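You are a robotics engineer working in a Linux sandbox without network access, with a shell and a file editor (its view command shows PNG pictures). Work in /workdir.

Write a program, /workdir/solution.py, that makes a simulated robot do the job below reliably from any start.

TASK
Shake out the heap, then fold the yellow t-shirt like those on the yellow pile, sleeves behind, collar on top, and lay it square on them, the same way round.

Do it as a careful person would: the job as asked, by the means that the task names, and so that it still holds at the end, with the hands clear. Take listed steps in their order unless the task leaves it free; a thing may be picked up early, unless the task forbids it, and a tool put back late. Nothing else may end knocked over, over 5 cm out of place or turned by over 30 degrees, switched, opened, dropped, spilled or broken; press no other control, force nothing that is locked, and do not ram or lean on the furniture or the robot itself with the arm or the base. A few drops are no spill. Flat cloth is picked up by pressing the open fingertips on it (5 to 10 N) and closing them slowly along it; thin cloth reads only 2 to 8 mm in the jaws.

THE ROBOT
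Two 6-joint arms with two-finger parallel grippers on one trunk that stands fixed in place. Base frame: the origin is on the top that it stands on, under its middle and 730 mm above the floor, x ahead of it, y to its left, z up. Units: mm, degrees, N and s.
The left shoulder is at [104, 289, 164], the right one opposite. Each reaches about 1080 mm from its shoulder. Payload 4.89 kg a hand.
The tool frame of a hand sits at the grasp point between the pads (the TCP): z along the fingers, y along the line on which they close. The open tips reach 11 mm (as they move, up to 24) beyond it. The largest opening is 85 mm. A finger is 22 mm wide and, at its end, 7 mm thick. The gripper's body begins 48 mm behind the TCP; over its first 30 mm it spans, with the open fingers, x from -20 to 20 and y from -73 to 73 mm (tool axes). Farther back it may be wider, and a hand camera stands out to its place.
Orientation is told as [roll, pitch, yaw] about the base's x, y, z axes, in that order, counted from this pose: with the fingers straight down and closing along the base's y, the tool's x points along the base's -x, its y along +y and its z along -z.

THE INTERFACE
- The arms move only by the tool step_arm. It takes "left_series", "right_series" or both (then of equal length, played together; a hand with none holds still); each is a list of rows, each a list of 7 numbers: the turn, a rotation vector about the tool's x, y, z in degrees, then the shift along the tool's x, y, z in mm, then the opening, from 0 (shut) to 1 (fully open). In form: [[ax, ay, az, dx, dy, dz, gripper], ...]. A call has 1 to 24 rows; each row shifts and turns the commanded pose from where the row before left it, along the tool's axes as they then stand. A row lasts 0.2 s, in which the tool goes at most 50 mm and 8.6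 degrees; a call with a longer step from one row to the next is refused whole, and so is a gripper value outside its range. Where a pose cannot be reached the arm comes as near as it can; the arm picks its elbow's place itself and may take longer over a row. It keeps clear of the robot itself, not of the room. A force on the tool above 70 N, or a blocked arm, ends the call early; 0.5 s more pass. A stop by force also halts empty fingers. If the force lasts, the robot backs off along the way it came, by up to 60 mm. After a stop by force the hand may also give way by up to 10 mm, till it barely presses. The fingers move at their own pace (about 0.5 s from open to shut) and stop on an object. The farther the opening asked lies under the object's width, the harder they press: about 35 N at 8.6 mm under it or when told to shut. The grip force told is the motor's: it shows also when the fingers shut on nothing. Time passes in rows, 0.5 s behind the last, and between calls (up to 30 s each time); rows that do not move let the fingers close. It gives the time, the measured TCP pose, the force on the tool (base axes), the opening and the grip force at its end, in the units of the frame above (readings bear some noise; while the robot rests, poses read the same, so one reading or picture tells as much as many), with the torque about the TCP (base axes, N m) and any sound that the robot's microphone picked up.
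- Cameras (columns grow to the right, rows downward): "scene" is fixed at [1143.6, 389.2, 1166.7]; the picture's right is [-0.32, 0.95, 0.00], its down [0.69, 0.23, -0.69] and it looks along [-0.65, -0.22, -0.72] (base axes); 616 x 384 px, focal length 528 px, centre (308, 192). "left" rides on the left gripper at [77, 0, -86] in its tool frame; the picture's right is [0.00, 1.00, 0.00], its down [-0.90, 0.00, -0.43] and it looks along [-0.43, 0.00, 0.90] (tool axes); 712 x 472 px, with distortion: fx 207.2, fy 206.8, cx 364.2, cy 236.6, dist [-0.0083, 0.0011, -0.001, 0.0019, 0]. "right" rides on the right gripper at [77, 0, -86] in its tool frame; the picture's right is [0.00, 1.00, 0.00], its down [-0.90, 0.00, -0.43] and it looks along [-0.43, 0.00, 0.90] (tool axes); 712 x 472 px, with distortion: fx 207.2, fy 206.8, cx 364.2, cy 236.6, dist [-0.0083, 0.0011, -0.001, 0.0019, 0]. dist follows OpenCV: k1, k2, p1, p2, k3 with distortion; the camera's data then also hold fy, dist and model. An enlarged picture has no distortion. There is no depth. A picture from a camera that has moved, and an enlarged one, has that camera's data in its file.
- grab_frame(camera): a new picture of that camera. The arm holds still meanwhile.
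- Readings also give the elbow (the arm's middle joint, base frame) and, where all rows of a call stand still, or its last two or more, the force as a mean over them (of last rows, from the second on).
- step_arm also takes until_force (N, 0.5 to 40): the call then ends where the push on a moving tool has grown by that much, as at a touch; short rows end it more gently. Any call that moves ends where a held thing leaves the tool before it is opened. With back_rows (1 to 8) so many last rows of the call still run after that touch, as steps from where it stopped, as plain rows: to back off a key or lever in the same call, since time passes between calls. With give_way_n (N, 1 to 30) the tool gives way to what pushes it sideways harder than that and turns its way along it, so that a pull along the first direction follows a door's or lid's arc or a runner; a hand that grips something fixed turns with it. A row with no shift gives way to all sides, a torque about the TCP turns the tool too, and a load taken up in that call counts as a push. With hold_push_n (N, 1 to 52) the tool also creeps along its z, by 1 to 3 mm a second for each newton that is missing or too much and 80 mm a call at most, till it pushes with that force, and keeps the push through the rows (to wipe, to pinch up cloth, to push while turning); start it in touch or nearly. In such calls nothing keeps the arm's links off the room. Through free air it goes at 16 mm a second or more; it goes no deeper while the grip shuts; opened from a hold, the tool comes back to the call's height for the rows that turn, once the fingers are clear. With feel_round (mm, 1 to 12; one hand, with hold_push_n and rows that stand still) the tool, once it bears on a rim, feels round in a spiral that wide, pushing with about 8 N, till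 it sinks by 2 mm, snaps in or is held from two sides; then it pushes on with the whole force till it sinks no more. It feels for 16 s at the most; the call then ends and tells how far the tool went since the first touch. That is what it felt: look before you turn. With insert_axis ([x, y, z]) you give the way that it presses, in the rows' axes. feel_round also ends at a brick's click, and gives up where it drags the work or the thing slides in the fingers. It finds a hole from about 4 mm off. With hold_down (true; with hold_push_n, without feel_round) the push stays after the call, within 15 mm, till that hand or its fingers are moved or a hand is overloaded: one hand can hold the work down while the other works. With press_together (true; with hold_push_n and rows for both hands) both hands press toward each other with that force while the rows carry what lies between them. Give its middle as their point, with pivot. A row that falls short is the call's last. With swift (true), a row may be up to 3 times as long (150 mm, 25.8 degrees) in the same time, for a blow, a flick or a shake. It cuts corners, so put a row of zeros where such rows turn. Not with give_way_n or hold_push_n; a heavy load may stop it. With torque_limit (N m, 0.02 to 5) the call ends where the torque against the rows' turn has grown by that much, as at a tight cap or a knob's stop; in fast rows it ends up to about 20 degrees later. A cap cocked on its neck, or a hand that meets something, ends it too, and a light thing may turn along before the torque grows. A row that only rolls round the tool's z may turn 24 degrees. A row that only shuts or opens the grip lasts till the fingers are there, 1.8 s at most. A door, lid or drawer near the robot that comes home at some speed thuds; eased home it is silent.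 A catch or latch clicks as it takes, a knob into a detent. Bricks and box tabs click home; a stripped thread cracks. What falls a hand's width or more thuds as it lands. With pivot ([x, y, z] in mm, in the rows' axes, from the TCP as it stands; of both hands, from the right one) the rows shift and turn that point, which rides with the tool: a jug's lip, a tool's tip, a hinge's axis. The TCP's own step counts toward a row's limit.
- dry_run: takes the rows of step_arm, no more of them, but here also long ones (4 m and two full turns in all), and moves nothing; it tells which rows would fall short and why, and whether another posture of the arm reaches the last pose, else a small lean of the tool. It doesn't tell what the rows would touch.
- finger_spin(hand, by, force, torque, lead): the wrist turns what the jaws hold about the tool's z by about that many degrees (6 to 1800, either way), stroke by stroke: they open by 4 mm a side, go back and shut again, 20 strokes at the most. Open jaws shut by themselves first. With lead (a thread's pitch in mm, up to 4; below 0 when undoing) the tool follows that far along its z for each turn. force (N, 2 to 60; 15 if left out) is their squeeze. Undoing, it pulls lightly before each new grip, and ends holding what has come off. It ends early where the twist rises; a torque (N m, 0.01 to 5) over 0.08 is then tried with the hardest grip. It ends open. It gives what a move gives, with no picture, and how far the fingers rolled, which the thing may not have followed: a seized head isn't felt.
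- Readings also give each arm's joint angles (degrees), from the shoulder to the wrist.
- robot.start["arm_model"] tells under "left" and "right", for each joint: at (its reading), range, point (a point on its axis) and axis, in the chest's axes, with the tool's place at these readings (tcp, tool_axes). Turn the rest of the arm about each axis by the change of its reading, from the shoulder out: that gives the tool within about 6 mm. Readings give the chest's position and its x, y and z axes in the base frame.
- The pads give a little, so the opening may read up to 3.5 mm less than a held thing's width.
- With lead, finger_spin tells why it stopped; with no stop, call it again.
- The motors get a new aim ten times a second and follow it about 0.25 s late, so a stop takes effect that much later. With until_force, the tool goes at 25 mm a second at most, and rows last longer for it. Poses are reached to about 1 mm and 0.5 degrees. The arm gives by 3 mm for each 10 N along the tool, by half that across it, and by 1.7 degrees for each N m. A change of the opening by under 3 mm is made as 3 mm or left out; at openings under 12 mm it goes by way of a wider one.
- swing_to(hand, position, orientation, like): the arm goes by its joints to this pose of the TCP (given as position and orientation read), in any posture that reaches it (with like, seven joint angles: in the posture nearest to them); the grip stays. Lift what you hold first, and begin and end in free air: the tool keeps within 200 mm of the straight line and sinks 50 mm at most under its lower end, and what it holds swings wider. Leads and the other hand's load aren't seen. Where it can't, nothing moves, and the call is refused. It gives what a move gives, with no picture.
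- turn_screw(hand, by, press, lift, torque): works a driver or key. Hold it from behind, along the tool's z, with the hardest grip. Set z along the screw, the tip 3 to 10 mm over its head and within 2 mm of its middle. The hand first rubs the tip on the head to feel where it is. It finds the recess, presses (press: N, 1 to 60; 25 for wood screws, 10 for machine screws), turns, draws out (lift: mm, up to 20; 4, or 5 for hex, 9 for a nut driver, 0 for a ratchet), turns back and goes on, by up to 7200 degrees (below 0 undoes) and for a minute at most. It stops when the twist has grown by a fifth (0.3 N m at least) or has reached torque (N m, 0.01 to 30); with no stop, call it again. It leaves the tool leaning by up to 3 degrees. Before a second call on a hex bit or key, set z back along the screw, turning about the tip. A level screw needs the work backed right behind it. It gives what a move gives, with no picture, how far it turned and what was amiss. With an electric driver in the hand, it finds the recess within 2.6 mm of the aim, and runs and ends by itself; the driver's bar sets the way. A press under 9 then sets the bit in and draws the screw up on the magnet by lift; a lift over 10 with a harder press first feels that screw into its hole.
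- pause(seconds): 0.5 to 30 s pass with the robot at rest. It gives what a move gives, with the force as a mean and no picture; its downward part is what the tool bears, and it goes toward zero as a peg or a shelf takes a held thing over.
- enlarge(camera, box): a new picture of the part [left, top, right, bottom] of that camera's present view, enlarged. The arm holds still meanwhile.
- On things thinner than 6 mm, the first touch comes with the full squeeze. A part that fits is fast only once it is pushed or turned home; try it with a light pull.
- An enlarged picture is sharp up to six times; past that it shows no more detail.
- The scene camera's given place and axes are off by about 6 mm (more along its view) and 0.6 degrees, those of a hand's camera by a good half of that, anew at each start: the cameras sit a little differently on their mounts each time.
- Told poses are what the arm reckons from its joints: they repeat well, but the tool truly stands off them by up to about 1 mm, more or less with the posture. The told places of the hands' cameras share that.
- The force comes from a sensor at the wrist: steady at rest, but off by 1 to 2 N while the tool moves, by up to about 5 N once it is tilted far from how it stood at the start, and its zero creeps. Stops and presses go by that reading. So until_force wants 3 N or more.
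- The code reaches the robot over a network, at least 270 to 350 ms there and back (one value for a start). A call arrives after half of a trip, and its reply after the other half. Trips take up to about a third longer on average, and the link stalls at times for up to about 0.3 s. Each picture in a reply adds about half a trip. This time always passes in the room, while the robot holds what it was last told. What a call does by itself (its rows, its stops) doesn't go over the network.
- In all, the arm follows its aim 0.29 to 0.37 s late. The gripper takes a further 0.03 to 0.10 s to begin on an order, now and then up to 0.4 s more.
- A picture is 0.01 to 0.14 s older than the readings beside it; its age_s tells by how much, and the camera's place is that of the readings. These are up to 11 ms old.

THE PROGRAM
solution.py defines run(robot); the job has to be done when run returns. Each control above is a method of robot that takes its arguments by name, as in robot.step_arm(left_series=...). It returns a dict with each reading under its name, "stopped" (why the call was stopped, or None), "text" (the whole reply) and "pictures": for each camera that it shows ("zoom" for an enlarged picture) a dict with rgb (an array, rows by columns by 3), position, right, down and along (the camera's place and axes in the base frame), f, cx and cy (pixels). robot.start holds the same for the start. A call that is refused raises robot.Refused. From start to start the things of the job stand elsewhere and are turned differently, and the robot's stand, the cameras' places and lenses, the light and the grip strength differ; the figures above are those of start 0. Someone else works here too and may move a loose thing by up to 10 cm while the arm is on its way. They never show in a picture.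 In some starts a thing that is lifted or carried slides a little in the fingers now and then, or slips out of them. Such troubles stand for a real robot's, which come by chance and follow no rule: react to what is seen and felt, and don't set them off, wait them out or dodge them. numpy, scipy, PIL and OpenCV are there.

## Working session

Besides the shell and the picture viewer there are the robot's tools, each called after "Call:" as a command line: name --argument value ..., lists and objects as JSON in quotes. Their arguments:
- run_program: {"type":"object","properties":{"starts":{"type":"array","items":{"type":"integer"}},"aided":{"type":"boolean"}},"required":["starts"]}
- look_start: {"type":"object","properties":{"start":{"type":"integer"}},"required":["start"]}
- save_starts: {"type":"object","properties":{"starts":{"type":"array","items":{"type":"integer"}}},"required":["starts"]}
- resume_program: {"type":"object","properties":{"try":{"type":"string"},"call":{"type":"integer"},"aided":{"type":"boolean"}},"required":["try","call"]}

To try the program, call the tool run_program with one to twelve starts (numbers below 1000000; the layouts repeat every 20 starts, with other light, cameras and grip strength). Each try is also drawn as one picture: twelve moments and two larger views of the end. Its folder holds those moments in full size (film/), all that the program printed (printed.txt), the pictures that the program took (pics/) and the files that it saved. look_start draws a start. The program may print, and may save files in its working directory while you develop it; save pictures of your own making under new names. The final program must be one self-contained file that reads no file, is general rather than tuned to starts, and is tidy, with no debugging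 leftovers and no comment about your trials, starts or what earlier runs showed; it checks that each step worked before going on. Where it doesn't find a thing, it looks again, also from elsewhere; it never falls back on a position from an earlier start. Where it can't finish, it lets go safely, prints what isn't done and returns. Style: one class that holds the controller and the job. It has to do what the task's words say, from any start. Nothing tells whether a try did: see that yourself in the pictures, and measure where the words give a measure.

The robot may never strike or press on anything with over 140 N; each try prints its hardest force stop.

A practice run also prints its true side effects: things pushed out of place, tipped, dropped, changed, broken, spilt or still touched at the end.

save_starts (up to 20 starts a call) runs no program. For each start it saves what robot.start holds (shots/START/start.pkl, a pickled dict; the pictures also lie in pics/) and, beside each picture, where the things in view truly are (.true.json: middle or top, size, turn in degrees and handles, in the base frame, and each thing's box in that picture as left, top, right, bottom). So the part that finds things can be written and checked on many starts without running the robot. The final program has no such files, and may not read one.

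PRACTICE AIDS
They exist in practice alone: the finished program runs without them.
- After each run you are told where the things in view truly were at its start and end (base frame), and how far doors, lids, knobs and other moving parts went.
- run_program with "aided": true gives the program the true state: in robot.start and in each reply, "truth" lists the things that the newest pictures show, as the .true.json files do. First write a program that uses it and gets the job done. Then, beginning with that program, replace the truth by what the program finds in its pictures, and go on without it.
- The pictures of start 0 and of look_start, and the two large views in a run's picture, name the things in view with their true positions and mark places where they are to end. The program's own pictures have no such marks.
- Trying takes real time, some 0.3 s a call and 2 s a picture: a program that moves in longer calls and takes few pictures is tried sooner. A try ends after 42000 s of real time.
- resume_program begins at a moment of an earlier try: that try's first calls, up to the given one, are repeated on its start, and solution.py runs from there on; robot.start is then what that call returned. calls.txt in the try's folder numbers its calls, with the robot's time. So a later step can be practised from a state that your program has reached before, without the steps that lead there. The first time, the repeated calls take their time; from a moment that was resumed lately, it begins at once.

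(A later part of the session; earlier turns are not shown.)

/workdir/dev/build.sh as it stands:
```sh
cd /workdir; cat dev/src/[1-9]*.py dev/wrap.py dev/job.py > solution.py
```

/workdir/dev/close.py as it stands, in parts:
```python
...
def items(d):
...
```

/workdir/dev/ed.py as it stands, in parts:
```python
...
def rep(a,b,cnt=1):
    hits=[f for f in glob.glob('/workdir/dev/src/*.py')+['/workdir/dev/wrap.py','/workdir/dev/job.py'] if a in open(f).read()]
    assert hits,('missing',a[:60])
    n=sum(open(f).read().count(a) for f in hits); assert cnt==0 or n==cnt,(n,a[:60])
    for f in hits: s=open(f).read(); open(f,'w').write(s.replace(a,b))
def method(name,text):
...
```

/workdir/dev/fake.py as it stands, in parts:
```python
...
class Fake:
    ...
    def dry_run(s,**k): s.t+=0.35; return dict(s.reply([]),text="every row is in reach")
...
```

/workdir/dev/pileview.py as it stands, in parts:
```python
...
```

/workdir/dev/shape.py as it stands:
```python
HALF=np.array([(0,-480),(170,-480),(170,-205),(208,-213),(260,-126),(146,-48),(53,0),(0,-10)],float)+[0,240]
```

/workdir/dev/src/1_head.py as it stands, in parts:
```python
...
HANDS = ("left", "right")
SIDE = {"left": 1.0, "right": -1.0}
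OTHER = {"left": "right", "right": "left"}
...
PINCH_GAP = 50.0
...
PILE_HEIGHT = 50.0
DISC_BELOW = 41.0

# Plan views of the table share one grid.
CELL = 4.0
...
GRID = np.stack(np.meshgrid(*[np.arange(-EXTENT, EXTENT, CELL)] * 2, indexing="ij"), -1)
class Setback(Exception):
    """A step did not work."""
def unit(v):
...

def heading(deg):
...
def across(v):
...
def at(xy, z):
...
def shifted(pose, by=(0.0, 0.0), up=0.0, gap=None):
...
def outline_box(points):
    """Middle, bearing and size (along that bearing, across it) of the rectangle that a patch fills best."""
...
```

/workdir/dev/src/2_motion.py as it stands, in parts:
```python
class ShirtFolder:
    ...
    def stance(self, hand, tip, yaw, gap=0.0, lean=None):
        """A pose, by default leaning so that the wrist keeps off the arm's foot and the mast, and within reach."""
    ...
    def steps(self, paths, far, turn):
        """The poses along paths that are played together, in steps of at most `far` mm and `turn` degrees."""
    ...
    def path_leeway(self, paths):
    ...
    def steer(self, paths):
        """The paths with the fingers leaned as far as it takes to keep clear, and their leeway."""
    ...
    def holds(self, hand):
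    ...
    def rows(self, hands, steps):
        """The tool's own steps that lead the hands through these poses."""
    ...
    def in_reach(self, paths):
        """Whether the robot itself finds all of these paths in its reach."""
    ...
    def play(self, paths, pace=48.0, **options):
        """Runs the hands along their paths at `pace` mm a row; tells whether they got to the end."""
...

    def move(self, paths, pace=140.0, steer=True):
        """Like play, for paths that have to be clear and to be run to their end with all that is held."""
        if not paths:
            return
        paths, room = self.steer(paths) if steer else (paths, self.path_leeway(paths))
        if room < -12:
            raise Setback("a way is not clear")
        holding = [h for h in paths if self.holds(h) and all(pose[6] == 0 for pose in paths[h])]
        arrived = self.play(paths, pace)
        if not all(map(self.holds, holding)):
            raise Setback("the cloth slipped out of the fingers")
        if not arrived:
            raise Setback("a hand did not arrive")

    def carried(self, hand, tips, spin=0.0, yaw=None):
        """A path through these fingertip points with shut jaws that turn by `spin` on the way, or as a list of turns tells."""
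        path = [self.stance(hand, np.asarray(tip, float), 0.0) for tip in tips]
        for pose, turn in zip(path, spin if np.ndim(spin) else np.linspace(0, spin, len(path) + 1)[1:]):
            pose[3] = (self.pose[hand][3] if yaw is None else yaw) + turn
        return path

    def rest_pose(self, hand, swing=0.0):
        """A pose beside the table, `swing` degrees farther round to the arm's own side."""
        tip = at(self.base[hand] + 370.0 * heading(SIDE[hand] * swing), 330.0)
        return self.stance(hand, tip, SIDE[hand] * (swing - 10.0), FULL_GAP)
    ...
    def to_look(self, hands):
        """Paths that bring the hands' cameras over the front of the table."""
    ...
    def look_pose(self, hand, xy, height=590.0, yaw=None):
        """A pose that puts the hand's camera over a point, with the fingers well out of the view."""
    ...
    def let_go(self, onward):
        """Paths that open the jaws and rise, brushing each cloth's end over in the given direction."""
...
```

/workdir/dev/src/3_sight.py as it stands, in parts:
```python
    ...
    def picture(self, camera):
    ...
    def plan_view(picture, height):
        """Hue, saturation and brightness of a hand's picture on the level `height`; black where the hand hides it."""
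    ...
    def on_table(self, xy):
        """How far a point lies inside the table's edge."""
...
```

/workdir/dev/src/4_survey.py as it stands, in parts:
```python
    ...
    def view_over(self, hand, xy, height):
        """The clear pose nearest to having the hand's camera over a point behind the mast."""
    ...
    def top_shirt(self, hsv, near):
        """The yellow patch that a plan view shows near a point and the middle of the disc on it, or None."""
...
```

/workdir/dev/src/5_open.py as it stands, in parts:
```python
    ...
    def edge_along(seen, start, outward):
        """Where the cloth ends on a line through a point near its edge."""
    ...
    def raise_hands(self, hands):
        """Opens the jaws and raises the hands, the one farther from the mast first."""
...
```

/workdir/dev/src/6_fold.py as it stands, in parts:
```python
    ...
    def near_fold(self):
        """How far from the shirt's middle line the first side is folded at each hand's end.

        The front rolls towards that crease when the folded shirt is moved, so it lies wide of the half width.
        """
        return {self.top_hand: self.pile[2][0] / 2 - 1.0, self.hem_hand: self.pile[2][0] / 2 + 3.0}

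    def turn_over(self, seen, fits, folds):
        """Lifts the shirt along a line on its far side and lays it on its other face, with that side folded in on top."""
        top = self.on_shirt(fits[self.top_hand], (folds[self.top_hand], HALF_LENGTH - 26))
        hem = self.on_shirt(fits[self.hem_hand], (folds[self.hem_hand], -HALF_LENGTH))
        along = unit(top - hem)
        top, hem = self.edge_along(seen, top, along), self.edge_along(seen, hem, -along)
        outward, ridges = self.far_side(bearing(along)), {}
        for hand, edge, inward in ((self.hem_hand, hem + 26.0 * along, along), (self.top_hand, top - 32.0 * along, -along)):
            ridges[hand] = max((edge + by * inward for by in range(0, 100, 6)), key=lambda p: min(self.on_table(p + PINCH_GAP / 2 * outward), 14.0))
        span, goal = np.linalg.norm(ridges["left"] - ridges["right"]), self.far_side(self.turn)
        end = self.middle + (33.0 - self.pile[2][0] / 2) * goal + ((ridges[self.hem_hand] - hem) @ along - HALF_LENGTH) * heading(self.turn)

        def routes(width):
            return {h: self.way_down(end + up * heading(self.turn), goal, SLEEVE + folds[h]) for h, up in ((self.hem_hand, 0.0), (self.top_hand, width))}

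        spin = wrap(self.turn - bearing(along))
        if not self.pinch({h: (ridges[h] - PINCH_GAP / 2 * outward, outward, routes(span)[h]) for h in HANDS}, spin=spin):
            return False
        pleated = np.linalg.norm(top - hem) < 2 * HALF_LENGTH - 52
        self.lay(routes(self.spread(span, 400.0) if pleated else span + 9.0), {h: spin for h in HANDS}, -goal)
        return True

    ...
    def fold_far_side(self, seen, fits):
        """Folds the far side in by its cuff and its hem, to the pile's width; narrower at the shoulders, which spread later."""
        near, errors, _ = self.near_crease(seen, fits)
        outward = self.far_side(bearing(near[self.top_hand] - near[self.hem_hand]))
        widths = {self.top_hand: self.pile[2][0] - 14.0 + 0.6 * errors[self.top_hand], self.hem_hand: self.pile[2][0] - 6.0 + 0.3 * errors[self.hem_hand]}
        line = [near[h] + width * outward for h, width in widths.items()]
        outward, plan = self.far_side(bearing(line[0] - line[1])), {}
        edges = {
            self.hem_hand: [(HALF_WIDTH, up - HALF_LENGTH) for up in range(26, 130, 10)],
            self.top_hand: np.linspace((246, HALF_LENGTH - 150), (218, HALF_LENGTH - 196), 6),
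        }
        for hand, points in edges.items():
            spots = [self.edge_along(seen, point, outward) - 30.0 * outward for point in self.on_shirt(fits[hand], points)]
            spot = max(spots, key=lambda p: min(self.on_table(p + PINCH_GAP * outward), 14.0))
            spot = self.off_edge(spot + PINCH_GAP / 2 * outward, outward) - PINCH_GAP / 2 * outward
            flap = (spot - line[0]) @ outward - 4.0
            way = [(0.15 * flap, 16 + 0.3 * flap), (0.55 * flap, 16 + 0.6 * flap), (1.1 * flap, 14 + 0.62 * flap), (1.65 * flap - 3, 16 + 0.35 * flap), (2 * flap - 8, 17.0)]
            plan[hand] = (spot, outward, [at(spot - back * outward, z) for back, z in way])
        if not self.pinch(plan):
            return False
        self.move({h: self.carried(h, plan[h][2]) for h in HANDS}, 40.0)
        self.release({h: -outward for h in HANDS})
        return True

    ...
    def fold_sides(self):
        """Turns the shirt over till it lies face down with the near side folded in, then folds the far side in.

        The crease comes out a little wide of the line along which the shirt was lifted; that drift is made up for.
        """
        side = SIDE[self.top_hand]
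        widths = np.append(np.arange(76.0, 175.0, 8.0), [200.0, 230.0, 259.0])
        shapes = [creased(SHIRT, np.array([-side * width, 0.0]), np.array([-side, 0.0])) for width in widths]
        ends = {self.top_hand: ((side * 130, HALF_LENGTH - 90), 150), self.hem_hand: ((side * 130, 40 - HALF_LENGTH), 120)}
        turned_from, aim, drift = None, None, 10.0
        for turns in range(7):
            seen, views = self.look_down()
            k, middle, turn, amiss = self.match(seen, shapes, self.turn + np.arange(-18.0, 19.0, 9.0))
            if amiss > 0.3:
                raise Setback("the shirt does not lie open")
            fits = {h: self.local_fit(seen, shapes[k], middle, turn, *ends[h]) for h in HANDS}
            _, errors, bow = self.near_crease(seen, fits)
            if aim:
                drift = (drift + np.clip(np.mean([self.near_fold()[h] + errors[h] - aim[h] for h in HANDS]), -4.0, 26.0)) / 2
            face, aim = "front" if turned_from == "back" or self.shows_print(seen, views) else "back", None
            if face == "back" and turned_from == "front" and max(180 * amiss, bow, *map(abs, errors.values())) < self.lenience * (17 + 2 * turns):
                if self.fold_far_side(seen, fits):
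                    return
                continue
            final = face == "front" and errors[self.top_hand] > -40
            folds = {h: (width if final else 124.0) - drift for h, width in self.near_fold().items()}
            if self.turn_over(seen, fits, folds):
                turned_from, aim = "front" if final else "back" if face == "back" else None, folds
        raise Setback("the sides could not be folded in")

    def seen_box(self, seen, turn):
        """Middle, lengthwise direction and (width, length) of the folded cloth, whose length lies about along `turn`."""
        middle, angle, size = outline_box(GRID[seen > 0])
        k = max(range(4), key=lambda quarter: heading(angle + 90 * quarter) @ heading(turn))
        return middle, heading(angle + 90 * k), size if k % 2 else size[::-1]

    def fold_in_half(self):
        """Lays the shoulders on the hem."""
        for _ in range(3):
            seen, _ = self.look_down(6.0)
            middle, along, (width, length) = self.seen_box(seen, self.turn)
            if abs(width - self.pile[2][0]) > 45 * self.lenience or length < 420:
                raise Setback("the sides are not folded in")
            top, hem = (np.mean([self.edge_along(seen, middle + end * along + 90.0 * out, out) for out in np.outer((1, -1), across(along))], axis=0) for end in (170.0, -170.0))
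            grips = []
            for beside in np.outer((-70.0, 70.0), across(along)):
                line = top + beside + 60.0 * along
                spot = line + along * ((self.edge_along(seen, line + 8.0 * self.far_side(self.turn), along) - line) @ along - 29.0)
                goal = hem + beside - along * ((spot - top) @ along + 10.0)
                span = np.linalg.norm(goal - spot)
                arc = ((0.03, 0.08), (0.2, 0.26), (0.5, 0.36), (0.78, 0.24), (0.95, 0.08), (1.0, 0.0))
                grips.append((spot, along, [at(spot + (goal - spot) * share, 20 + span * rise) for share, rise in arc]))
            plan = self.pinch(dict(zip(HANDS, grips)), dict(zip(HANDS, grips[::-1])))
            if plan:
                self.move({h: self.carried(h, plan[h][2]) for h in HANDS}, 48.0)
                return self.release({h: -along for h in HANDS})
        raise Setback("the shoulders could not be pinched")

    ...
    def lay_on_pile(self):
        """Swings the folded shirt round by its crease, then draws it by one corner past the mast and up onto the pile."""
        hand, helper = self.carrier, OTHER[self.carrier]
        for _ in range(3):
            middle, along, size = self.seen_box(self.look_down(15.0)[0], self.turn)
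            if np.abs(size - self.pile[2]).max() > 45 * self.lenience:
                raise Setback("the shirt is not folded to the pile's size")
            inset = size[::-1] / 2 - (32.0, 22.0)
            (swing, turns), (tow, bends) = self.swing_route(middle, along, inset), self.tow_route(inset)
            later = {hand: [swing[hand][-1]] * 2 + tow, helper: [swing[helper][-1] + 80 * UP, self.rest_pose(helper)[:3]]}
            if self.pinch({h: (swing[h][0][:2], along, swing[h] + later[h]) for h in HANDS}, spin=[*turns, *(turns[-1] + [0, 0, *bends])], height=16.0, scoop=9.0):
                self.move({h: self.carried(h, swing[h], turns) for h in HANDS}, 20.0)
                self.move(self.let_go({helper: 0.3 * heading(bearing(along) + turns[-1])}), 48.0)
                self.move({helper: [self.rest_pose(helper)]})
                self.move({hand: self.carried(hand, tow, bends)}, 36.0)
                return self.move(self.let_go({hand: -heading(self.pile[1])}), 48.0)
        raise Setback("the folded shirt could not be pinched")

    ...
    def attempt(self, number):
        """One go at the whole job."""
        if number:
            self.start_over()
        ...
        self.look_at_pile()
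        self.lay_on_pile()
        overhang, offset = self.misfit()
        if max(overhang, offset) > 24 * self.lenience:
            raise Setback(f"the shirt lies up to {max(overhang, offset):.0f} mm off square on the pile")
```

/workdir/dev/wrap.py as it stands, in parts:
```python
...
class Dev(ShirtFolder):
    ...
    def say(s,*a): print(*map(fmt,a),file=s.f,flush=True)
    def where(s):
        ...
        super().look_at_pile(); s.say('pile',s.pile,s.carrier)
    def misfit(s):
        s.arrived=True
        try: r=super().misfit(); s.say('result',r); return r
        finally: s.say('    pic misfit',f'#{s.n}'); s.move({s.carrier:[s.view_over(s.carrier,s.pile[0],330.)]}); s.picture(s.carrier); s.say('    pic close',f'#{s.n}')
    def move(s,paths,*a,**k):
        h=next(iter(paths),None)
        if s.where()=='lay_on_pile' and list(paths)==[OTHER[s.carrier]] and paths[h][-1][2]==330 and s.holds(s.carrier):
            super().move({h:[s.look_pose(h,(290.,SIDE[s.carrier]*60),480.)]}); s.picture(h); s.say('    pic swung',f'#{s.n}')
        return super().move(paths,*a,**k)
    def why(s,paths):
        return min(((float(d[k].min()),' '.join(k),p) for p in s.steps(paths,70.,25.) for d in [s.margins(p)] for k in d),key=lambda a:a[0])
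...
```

```bash
cd /workdir/dev; cat > /tmp/e.py <<'E'
import sys; sys.path.insert(0,'/workdir/dev')
from ed import *
method('move','''
    def move(self, paths, pace=140.0, steer=True):
        """Like play, for paths that have to be clear and to be run to their end with all that is held."""
        if not paths:
            return
        steered, room = self.steer(paths) if steer else (paths, self.path_leeway(paths))
        holding = [h for h in paths if self.holds(h) and all(pose[6] == 0 for pose in paths[h])]
        arrived = room >= -12 and self.play(steered, pace)
        if not all(map(self.holds, holding)):
            raise Setback("the cloth slipped out of the fingers")
        if not (arrived or steer and not holding and all(self.detour(h, path) for h, path in paths.items())):
            raise Setback("a hand did not arrive")

    def detour(self, hand, path):
        """Brings an empty hand that was halted on a path to its end by another way; tells whether that worked."""
        here = self.pose[hand]
        rest = path[int(np.argmin([np.linalg.norm((pose - here)[:3]) for pose in path])):]
        ways = [(0.6 * (rest[0] - here)[:2], 0.0), (100.0 * unit(here[:2]), 0.0), ((0.0, 0.0), 120.0), (120.0 * unit(self.base[hand] - here[:2]), 40.0)]
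        for by, up in ways:
            way, room = self.steer({hand: [shifted(here, by, max(up, 90.0 - here[2]), max(here[6], PINCH_GAP))] + rest})
            if room >= -12 and self.in_reach(way):
                return self.play(way, 100.0)
        return False
''')
rep('''        top, hem = self.edge_along(seen, top, along), self.edge_along(seen, hem, -along)
''','''        top, hem = (self.edge_along(seen, end, out) if self.on_table(end) > 5 else end for end, out in ((top, along), (hem, -along)))
''')
rep('''self.pile[2][0] / 2 - 1.0, self.hem_hand: self.pile[2][0] / 2 + 3.0}''','''self.pile[2][0] / 2 + 2.0, self.hem_hand: self.pile[2][0] / 2 + 6.0}''')
rep('''self.pile[2][0] - 14.0 + 0.6 * errors[self.top_hand], self.hem_hand: self.pile[2][0] - 6.0 + 0.3 * errors[self.hem_hand]}''','''self.pile[2][0] - 12.0 + 0.5 * errors[self.top_hand], self.hem_hand: self.pile[2][0] - 4.0 + 0.2 * errors[self.hem_hand]}''')
rep('''            if face == "back" and turned_from == "front" and max(180 * amiss, bow, *map(abs, errors.values())) < self.lenience * (17 + 2 * turns):''','''            flaws = [180 * amiss, bow, *map(abs, errors.values()), 0.6 * abs((middle - self.middle) @ heading(self.turn))]
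            if face == "back" and turned_from == "front" and max(flaws) < self.lenience * (17 + 2 * turns):''')
rep('''        middle, angle, size = outline_box(GRID[seen > 0])
        k = max''','''        middle, angle, size = outline_box(GRID[seen > 0])
        if (np.abs((GRID[seen > 0] - middle) @ np.array([heading(angle), heading(angle + 90.0)]).T) - size / 2).max() > 17 * self.lenience:
            raise Setback("some of the cloth sticks out of the fold")
        k = max''')
rep('''            if np.abs(size - self.pile[2]).max() > 45 * self.lenience:''','''            if np.abs(size - self.pile[2]).max() > 26 * self.lenience:''')
rep('''            if abs(width - self.pile[2][0]) > 45 * self.lenience or length < 420:''','''            if abs(width + 8.0 - self.pile[2][0]) > 28 * self.lenience or length < 420:''')
rep('''                return self.move(self.let_go({hand: -heading(self.pile[1])}), 48.0)''','''                self.move(self.let_go({hand: -heading(self.pile[1])}), 48.0)
                return size''')
rep('''then draws it by one corner past the mast and up onto the pile."""''','''then draws it by one corner up onto the pile; returns its size."""''')
method('misfit','''
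    def misfit(self, size):
        """How far the edges of the shirt of this size lie off the pile's, and how far its print lies off its place."""
        centre, collar, due = self.pile
        self.move({self.carrier: [self.view_over(self.carrier, centre, 420.0)]})
        found = self.top_shirt(self.plan_view(self.picture(self.carrier), PILE_HEIGHT + 14), centre)
        if not found:
            raise Setback("the shirt does not show its front on the pile")
        axes = np.array([across(heading(collar)), heading(collar)]).T
        overhang = np.abs((GRID[found[0]] - centre) @ axes).max(0) - due / 2
        return (overhang + 0.5 * np.maximum(due - size, 0)).max(), np.abs((found[1] - centre) @ axes + (0.0, DISC_BELOW)).max()
''')
rep('''        self.lay_on_pile()
        overhang, offset = self.misfit()
        if max(overhang, offset) > 24 * self.lenience:
            raise Setback(f"the shirt lies up to {max(overhang, offset):.0f} mm off square on the pile")
''','''        edges, offset = self.misfit(self.lay_on_pile())
        if edges > 24 or offset > 32:
            raise Setback(f"the shirt lies up to {max(edges, offset):.0f} mm off square on the pile")

    def run(self):
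        """Does the job, beginning anew with the shirt wherever a step's check fails."""
        begun = self.now["t"]
        for number in range(12):
            try:
                self.attempt(number)
                return print("Done: the shirt lies folded on the pile.")
            except (Setback, self.robot.Refused) as setback:
                print(f"Setback: {setback}.")
            if self.now["t"] - begun > TIME_LIMIT:
                break
            self.lenience = 1.0 + 0.4 * (self.now["t"] - begun) / TIME_LIMIT
        self.set_down()
        print("Not done: the shirt does not lie neatly folded and square on the pile.")

    def set_down(self):
        """Lowers what a hand still holds, lets go and lifts the hands clear."""
        try:
            for hand in filter(self.holds, HANDS):
                self.play(self.steer({hand: self.carried(hand, [at(self.pose[hand], 120.0)])})[0])
            self.raise_hands(HANDS)
        except self.robot.Refused as refusal:
            print(f"The hands could not be lifted clear: {refusal}")
''')
rep('''DISC_BELOW = 41.0
''','''DISC_BELOW = 41.0
TIME_LIMIT = 1200.0
''')
rep('''    def misfit(s):
        s.arrived=True
        try: r=super().misfit(); s.say('result',r); return r
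        finally: s.say('    pic misfit',f'#{s.n}'); s.move({s.carrier:[s.view_over(s.carrier,s.pile[0],330.)]}); s.picture(s.carrier); s.say('    pic close',f'#{s.n}')
    def move(s,paths,*a,**k):
        h=next(iter(paths),None)
        if s.where()=='lay_on_pile' and list(paths)==[OTHER[s.carrier]] and paths[h][-1][2]==330 and s.holds(s.carrier):
            super().move({h:[s.look_pose(h,(290.,SIDE[s.carrier]*60),480.)]}); s.picture(h); s.say('    pic swung',f'#{s.n}')
        return super().move(paths,*a,**k)
''','''    def misfit(s,*a):
        s.arrived=True
        try: r=super().misfit(*a); s.say('result',r); return r
        finally: s.say('    pic misfit',f'#{s.n}')
    def attempt(s,n):
        try: super().attempt(n); s.say('DONE')
        except Exception as e: s.say('SETBACK',e); raise
    def detour(s,*a):
        s.say('DETOUR',a[0]); r=super().detour(*a); s.say('DETOUR',r); return r
''')
E
python3 /tmp/e.py; cat > job.py <<'E'
def job(s):
    s.carrier='left'; P=lambda h,t,y,l,g: s.stance(h,np.array(t,float),y,g,np.array(l,float))
    def pose(t,y,l,g): return np.array([*t,y,*l,g],float)
    s.move({'left':[pose((157,-38,200),-177,(0,-9),50)],'right':[pose((312,-29,200),3,(-36,-11),50)]})
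    s.move({'left':[pose((120,70,100),-156,(0,10),0),pose((58,183,21),-136,(0,23),0)],'right':[pose((250,130,100),24,(-36,-11),0),pose((169,287,18),44,(-34,-11),0)]},48.)
    for goal in (s.rest_pose('right'),s.look_pose('right',(290.,60),480.)):
        s.move(s.let_go({'right':0.3*heading(134)}),48.)
        s.say(s.robot.dry_run(**s.rows(['right'],list(s.steps({'right':[goal]},70,25))))['text'][:700])
        s.move({'right':[goal]})
        s.move({'right':[pose((300,60,200),24,(-36,-11),0),pose((250,200,80),34,(-36,-11),0),pose((169,287,18),44,(-34,-11),0)]},48.)
E
sh build.sh
```

```text
(no output)
```

Call:
run_program --starts '[9]' --aided true

```text
start 9: the program ran to its end; ended at 34 s after 15 calls; force stops 0; side effects: none; picture: runs/021_start9/film.png
truly, at the start (base frame, mm): yellow band t-shirt middle [213.0, -245.0, 35.0], its own corners (two of the hem, then the upper outer ends) [[151.0, -192.0, 2.0], [223.0, -224.0, 1.0], [166.0, -333.0, 1.0], [209.0, -150.0, 3.0]], the middle of its top edge [254.0, -343.0, 2.0], 17% lying open
truly, at the end (base frame, mm): yellow band t-shirt middle [213.0, -245.0, 35.0], its own corners (two of the hem, then the upper outer ends) [[151.0, -192.0, 2.0], [223.0, -224.0, 1.0], [166.0, -333.0, 1.0], [209.0, -150.0, 3.0]], the middle of its top edge [254.0, -343.0, 2.0], 17% lying open; folded yellow band t-shirt middle [-146.0, 514.0, 40.0], turned 138.0 degrees; folded yellow band t-shirt middle [-147.0, 522.0, 19.0], turned 135.0 degrees; shirt board middle [-151.0, 520.0, 5.0], turned 136.0 degrees
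```

```bash
cd /workdir; cat runs/021_start9/log.txt | cut -c1-900
```

```text
    truth [[151,-192,2],[223,-224,1],[166,-333,1],[209,-150,3],[254,-343,2]] open 0.17 top 128
   path job (-22,both arms,{l:[254,-53,244,-122,-10,-27,50] r:[286,-118,243,2,-31,-8,50]}) 0.0s
DETOUR left
    dry True
[7|3.3] detour   l[157,-38,200,-177,0,-9] F1 g50.4/0
DETOUR True
DETOUR right
    dry True
[14|6.3] detour   r[313,-29,200,3,-36,-11] F1 g50.1/0
DETOUR True
[23|9.3] job   l[58,183,21,-136,0,23] F1 g0.0/18 r[169,287,18,44,-34,-11] F1 g0.0/18
[36|12.6] job   r[158,297,100,44,-42,-19] F1 g50.8/0
every row is in reach
[49|15.2] job   r[425,-423,326,10,0,1] F0 g85.2/0
[78|20.9] job   r[169,286,18,44,-33,-11] F1 g0.0/18
[86|24.1] job   r[158,296,100,44,-42,-19] F1 g50.1/0
right hand would fall short: row 2, 3, 4, 5, 6, 7 (row 2: the arm would meet the other arm; short by 33.0 mm and 5.0 degrees; another posture of the arm reaches the last pose)
[92|26.3] job  SHORT None r[198,247,154,35,-34,-15] F1 g84.8/0
DETOUR right
    dry True
[97|28.8] detour   r[358,61,365,0,-4,0] F0 g85.2/0
DETOUR True
[107|33.3] job   r[169,286,18,44,-34,-11] F1 g0.0/17
```

```bash
cd /workdir/dev; cat > job.py <<'E'
TIME_LIMIT=330.
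def job(s):
    import os
    if os.environ.get('FLAT'): s.open_out=lambda: s.move(s.to_look(HANDS))
    s.run()
E
sed -i 's/self.lenience = 1.0 + 0.4 \* (self.now\["t"\] - begun) \/ TIME_LIMIT/self.lenience = 1.0 + (self.now["t"] - begun) \/ 3000.0/' src/6_fold.py; sh build.sh; (FLAT=up timeout 200 python3 fake.py 0 2>&1 | tail -8; grep -E "SETB|CRASH|result|DONE|DETOUR" /tmp/fake/0/log.txt; tail -4 /tmp/fake/0/log.txt | cut -c1-160)
```

```text
Setback: the shirt does not lie open.
Setback: the shirt does not lie open.
Setback: the shirt does not lie open.
Setback: the shirt does not lie open.
Setback: the shirt does not lie open.
Setback: the shirt does not lie open.
Not done: the shirt does not lie neatly folded and square on the pile.
0 sim 244s real 31s box [ 64. 452.] [464. 849.] []
SETBACK the sides could not be folded in
SETBACK the shirt does not lie open
SETBACK the shirt does not lie open
SETBACK the shirt does not lie open
SETBACK the shirt does not lie open
SETBACK the shirt does not lie open
SETBACK the shirt does not lie open
SETBACK the shirt does not lie open
SETBACK the shirt does not lie open
SETBACK the shirt does not lie open
SETBACK the shirt does not lie open
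SETBACK the shirt does not lie open
    match (0,[163,-3],99,0.54)
SETBACK the shirt does not lie open
[31|242.6] raise_hands   l[359,190,483,0,-4,0] F0 g50.0/0
[31|244.3] raise_hands   r[359,-190,483,0,-4,0] F0 g50.0/0
```

```bash
cd /workdir/dev; sed -i "s/^    s.run()/    s.lenience=float(os.environ.get('LEN',1)); s.run()/" job.py; sh build.sh; (LEN=3 FLAT=up timeout 200 python3 fake.py 0 2>&1 | head -4; grep -E "CRASH|result|DONE|DETOUR|box" /tmp/fake/0/log.txt)
```

```text
Setback: the shirt does not show its front on the pile.
Setback: the shirt does not lie open.
Setback: the shirt does not lie open.
Setback: the shirt does not lie open.
    box [217,-23] 93 [179,470]
    box [232,-142] 86 [194,222]
```

Call:
run_program --starts '[24,25,26,28,47,49]'

```text
start 24: the program ran to its end; ended at 212 s after 96 calls; force stops 0; side effects: none; picture: runs/022_start24/film.png
truly, at the start (base frame, mm): yellow band t-shirt middle [248.0, 34.0, 35.0], its own corners (two of the hem, then the upper outer ends) [[197.0, -29.0, 2.0], [227.0, 43.0, 1.0], [337.0, -12.0, 1.0], [153.0, 28.0, 3.0]], the middle of its top edge [345.0, 77.0, 2.0], 17% lying open
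truly, at the end (base frame, mm): yellow band t-shirt middle [-457.0, -292.0, 63.0], its own corners (two of the hem, then the upper outer ends) [[-350.0, -342.0, 59.0], [-406.0, -383.0, 56.0], [-390.0, -282.0, 77.0], [-391.0, -267.0, 59.0]], the middle of its top edge [-390.0, -394.0, 56.0], 26% lying open; folded yellow band t-shirt middle [-454.0, -293.0, 40.0], turned -134.0 degrees; folded yellow band t-shirt middle [-462.0, -293.0, 19.0], turned -136.0 degrees; shirt board middle [-460.0, -297.0, 5.0], turned -135.0 degrees
Done: the shirt lies folded on the pile.

start 25: the program ran to its end; ended at 445 s after 194 calls; force stops 0; side effects: none; picture: runs/022_start25/film.png
truly, at the start (base frame, mm): yellow band t-shirt middle [279.0, 225.0, 35.0], its own corners (two of the hem, then the upper outer ends) [[232.0, 159.0, 2.0], [257.0, 233.0, 1.0], [371.0, 186.0, 1.0], [185.0, 213.0, 3.0]], the middle of its top edge [373.0, 275.0, 2.0], 17% lying open
truly, at the end (base frame, mm): yellow band t-shirt middle [199.0, 9.0, 7.0], its own corners (two of the hem, then the upper outer ends) [[234.0, -240.0, 11.0], [167.0, -244.0, 18.0], [248.0, 125.0, 19.0], [140.0, 124.0, 29.0]], the middle of its top edge [200.0, 225.0, 2.0], 51% lying open
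Setback: the shirt lies up to 25 mm off square on the pile.
Setback: a hand did not arrive.
Not done: the shirt does not lie neatly folded and square on the pile.

start 26: the program ran to its end; ended at 293 s after 131 calls; force stops 0; side effects: none; picture: runs/022_start26/film.png
truly, at the start (base frame, mm): yellow band t-shirt middle [298.0, 10.0, 35.0], its own corners (two of the hem, then the upper outer ends) [[224.0, -24.0, 2.0], [283.0, 28.0, 1.0], [358.0, -70.0, 1.0], [211.0, 46.0, 3.0]], the middle of its top edge [404.0, 6.0, 2.0], 17% lying open
truly, at the end (base frame, mm): yellow band t-shirt middle [-435.0, -271.0, 64.0], its own corners (two of the hem, then the upper outer ends) [[-274.0, -275.0, 32.0], [-380.0, -409.0, 58.0], [-395.0, -241.0, 69.0], [-496.0, -256.0, 57.0]], the middle of its top edge [-342.0, -325.0, 65.0], 27% lying open; folded yellow band t-shirt middle [-446.0, -284.0, 40.0], turned -122.0 degrees; folded yellow band t-shirt middle [-452.0, -285.0, 19.0], turned -125.0 degrees; shirt board middle [-448.0, -288.0, 5.0], turned -124.0 degrees
Done: the shirt lies folded on the pile.

start 28: the program ran to its end; ended at 539 s after 235 calls; force stops 0; side effects: none; picture: runs/022_start28/film.png
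truly, at the start (base frame, mm): yellow band t-shirt middle [390.0, 124.0, 35.0], its own corners (two of the hem, then the upper outer ends) [[328.0, 72.0, 2.0], [371.0, 137.0, 1.0], [469.0, 63.0, 1.0], [296.0, 136.0, 3.0]], the middle of its top edge [493.0, 149.0, 2.0], 17% lying open
truly, at the end (base frame, mm): yellow band t-shirt middle [258.0, -11.0, 7.0], its own corners (two of the hem, then the upper outer ends) [[311.0, 27.0, 6.0], [165.0, 234.0, 2.0], [461.0, 128.0, 11.0], [139.0, -275.0, 1.0]], the middle of its top edge [375.0, -131.0, 2.0], 65% lying open
Setback: the shirt lies up to 35 mm off square on the pile.
Setback: the shirt did not open.
Not done: the shirt does not lie neatly folded and square on the pile.

start 47: the program ran to its end; ended at 339 s after 167 calls; force stops 0; side effects: none; picture: runs/022_start47/film.png
truly, at the start (base frame, mm): yellow band t-shirt middle [180.0, -155.0, 35.0], its own corners (two of the hem, then the upper outer ends) [[110.0, -115.0, 2.0], [186.0, -133.0, 1.0], [150.0, -251.0, 1.0], [159.0, -63.0, 3.0]], the middle of its top edge [239.0, -244.0, 2.0], 17% lying open
truly, at the end (base frame, mm): yellow band t-shirt middle [-223.0, 529.0, 62.0], its own corners (two of the hem, then the upper outer ends) [[-292.0, 428.0, 58.0], [-324.0, 470.0, 58.0], [-204.0, 456.0, 67.0], [-227.0, 522.0, 62.0]], the middle of its top edge [-315.0, 459.0, 59.0], 25% lying open
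Setback: the shirt lies up to 33 mm off square on the pile.
Setback: the cloth lies too near the table's edge.
Setback: the cloth lies too near the table's edge.
Setback: the cloth lies too near the table's edge.
Setback: the cloth lies too near the table's edge.
Setback: the cloth lies too near the table's edge.
Setback: the cloth lies too near the table's edge.
Setback: the cloth lies too near the table's edge.
Setback: the cloth lies too near the table's edge.
Not done: the shirt does not lie neatly folded and square on the pile.

start 49: the program ran to its end; ended at 426 s after 180 calls; force stops 0; side effects: none; picture: runs/022_start49/film.png
truly, at the start (base frame, mm): yellow band t-shirt middle [213.0, -245.0, 35.0], its own corners (two of the hem, then the upper outer ends) [[151.0, -192.0, 2.0], [223.0, -224.0, 1.0], [166.0, -333.0, 1.0], [209.0, -150.0, 3.0]], the middle of its top edge [254.0, -343.0, 2.0], 17% lying open
truly, at the end (base frame, mm): yellow band t-shirt middle [276.0, -45.0, 8.0], its own corners (two of the hem, then the upper outer ends) [[473.0, -196.0, -55.0], [412.0, 94.0, 2.0], [166.0, 224.0, 10.0], [198.0, -278.0, 1.0]], the middle of its top edge [181.0, -11.0, 2.0], 67% lying open
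Setback: a hand did not arrive.
Setback: the cloth lies too near the table's edge.
Not done: the shirt does not lie neatly folded and square on the pile.
```

```bash
cd /workdir; cat > dev/sum.sh <<'E'
r=$1; shift
for n in $@; do echo == $n; grep -E "^pile|width|crease|box|result|SETB|STOP|CRASH|DONE|DETOUR|SHORT [^s]|fetch PINCH|half PINCH" /workdir/runs/${r}_start$n/log.txt | sed 's/ fits.*//; s/^    //' | cut -c1-110 | uniq | tr '\n' ';'; echo; done
E
sh dev/sum.sh 022 24 25 26 28 47 49; cd dev; python3 close.py 022 24 25 26 28 47 49
```

```text
== 24
pile ([-452,-292],-45,[199,223]) right edges 564 680;width 544;width 380;crease {l:46 r:70} 26;crease {l:26 r:26} 6;crease {l:2.00 r:-6} 4;box [223,-35] 89 [197,477];[2751|157.0] fold_in_half PINCH  l[157,186,8,-1,-24,1] F7 g3.7/10 r[297,166,10,0,-36,1] F10 g0.0/16;[2887|161.9] fold_in_half PINCH  r[300,156,10,-1,-36,0] F11 g4.1/7;pile ([-452,-292],-45,[199,223]) right;box [222,-192] 90 [200,238];result (13,24);DONE;
== 25
pile ([-420,-187],-44,[200,224]) right edges 708 624;width 518;width 395;crease {l:28 r:30} 8;crease {l:20 r:26} 6;crease {l:-4 r:-4} 2.00;box [189,-14] 92 [191,479];[3074|175.1] fold_in_half PINCH  l[118,197,7,-178,-24,-1] F15 g4.0/7 r[258,193,10,182,-36,-1] F13 g2.9/8;[3355|184.9] raise_hands  SHORT None r[265,-232,63,182,-40,-10] F2 g50.4/0;[3385|186.5] raise_hands  SHORT None l[124,-245,16,-178,-16,0] F1 g50.4/0;pile ([-420,-187],-44,[200,224]) right;box [191,-137] 88 [194,230];result (25,6);SETBACK the shirt lies up to 25 mm off square on the pile;[4203|247.9] fetch PINCH  r[-438,-179,61,90,0,0] F9 g6.8/19;pile ([-420,-187],-44,[200,224]) right edges 708 624;width 491;width 531;width 388;crease {l:24 r:28} 20;crease {l:20 r:22} 10;crease {l:4 r:2.00} 6;box [195,-10] 92 [191,478];SETBACK a hand did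 not arrive;
== 26
pile ([-439,-287],-34,[203,228]) right edges 576 684;width 520;width 510;width 493;width 524;width 403;crease {l:24 r:66} 8;crease {l:4 r:-4} 16;box [216,-53] 91 [201,467];[4366|245.0] fold_in_half PINCH  l[280,160,9,1,-37,0] F11 g3.3/7 r[138,158,5,1,-12,0] F8 g2.4/9;pile ([-439,-287],-33,[203,228]) right;box [220,-188] 94 [209,232];result (22,14);DONE;
== 28
pile ([-362,-208],-51,[198,222]) right edges 704 672;width 489;width 529;width 406;crease {l:42 r:52} 14;crease {l:-2.00 r:2.00} 10;box [236,-31] 92 [194,464];[3200|177.3] fold_in_half PINCH  l[160,177,6,2,-12,0] F8 g2.4/9 r[302,169,8,2,-24,-1] F7 g1.0/18;pile ([-362,-208],-49,[198,222]) right;box [238,-152] 93 [204,224];result (22,35);SETBACK the shirt lies up to 35 mm off square on the pile;[4121|244.0] fetch PINCH  r[-379,-200,60,90,0,0] F9 g6.6/28;pile ([-362,-208],-49,[198,222]) right edges 704 672;width 544;width 492;width 494;width 332;width 488;width 489;width 497;width 484;SETBACK the shirt did not open;
== 47
pile ([-210,520],-134,[199,225]) left edges 596 568;width 473;width 373;crease {l:40 r:70} 22;crease {l:24 r:20} 2.00;crease {l:0.00 r:-2.00} 6;box [183,0] 78 [194,480];[2998|163.3] fold_in_half PINCH  l[159,222,10,-12,-36,8] F11 g3.3/31 r[294,187,10,168,-35,8] F12 g2.3/16;[3356|176.3] raise_hands  SHORT None l[66,-220,94,-12,-22,-28] F2 g50.5/0;pile ([-211,520],-134,[200,225]) left;box [161,-134] 75 [200,229];result (21,33);SETBACK the shirt lies up to 33 mm off square on the pile;SETBACK the cloth lies too near the table's edge;
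== 49
pile ([-152,516],-135,[199,223]) left edges 660 636;width 481;width 506;width 355;crease {l:26 r:16} 12;width 381;crease {l:18 r:18} 4;crease {l:-2.00 r:-2.00} 4;box [230,-10] 90 [200,472];[3934|209.7] fold_in_half PINCH  l[161,210,9,0,-37,0] F10 g2.7/14 r[305,196,10,179,-36,0] F8 g0.0/4;[4041|214.6] fold_in_half PINCH  r[304,186,10,180,-36,0] F9 g5.1/22;pile ([-152,516],-135,[199,223]) left;box [241,-147] 84 [208,221];DETOUR left;DETOUR False;SETBACK a hand did not arrive;pile ([-152,516],-135,[199,223]) left edges 660 636;width 498;width 499;width 480;SETBACK the cloth lies too near the table's edge;
```

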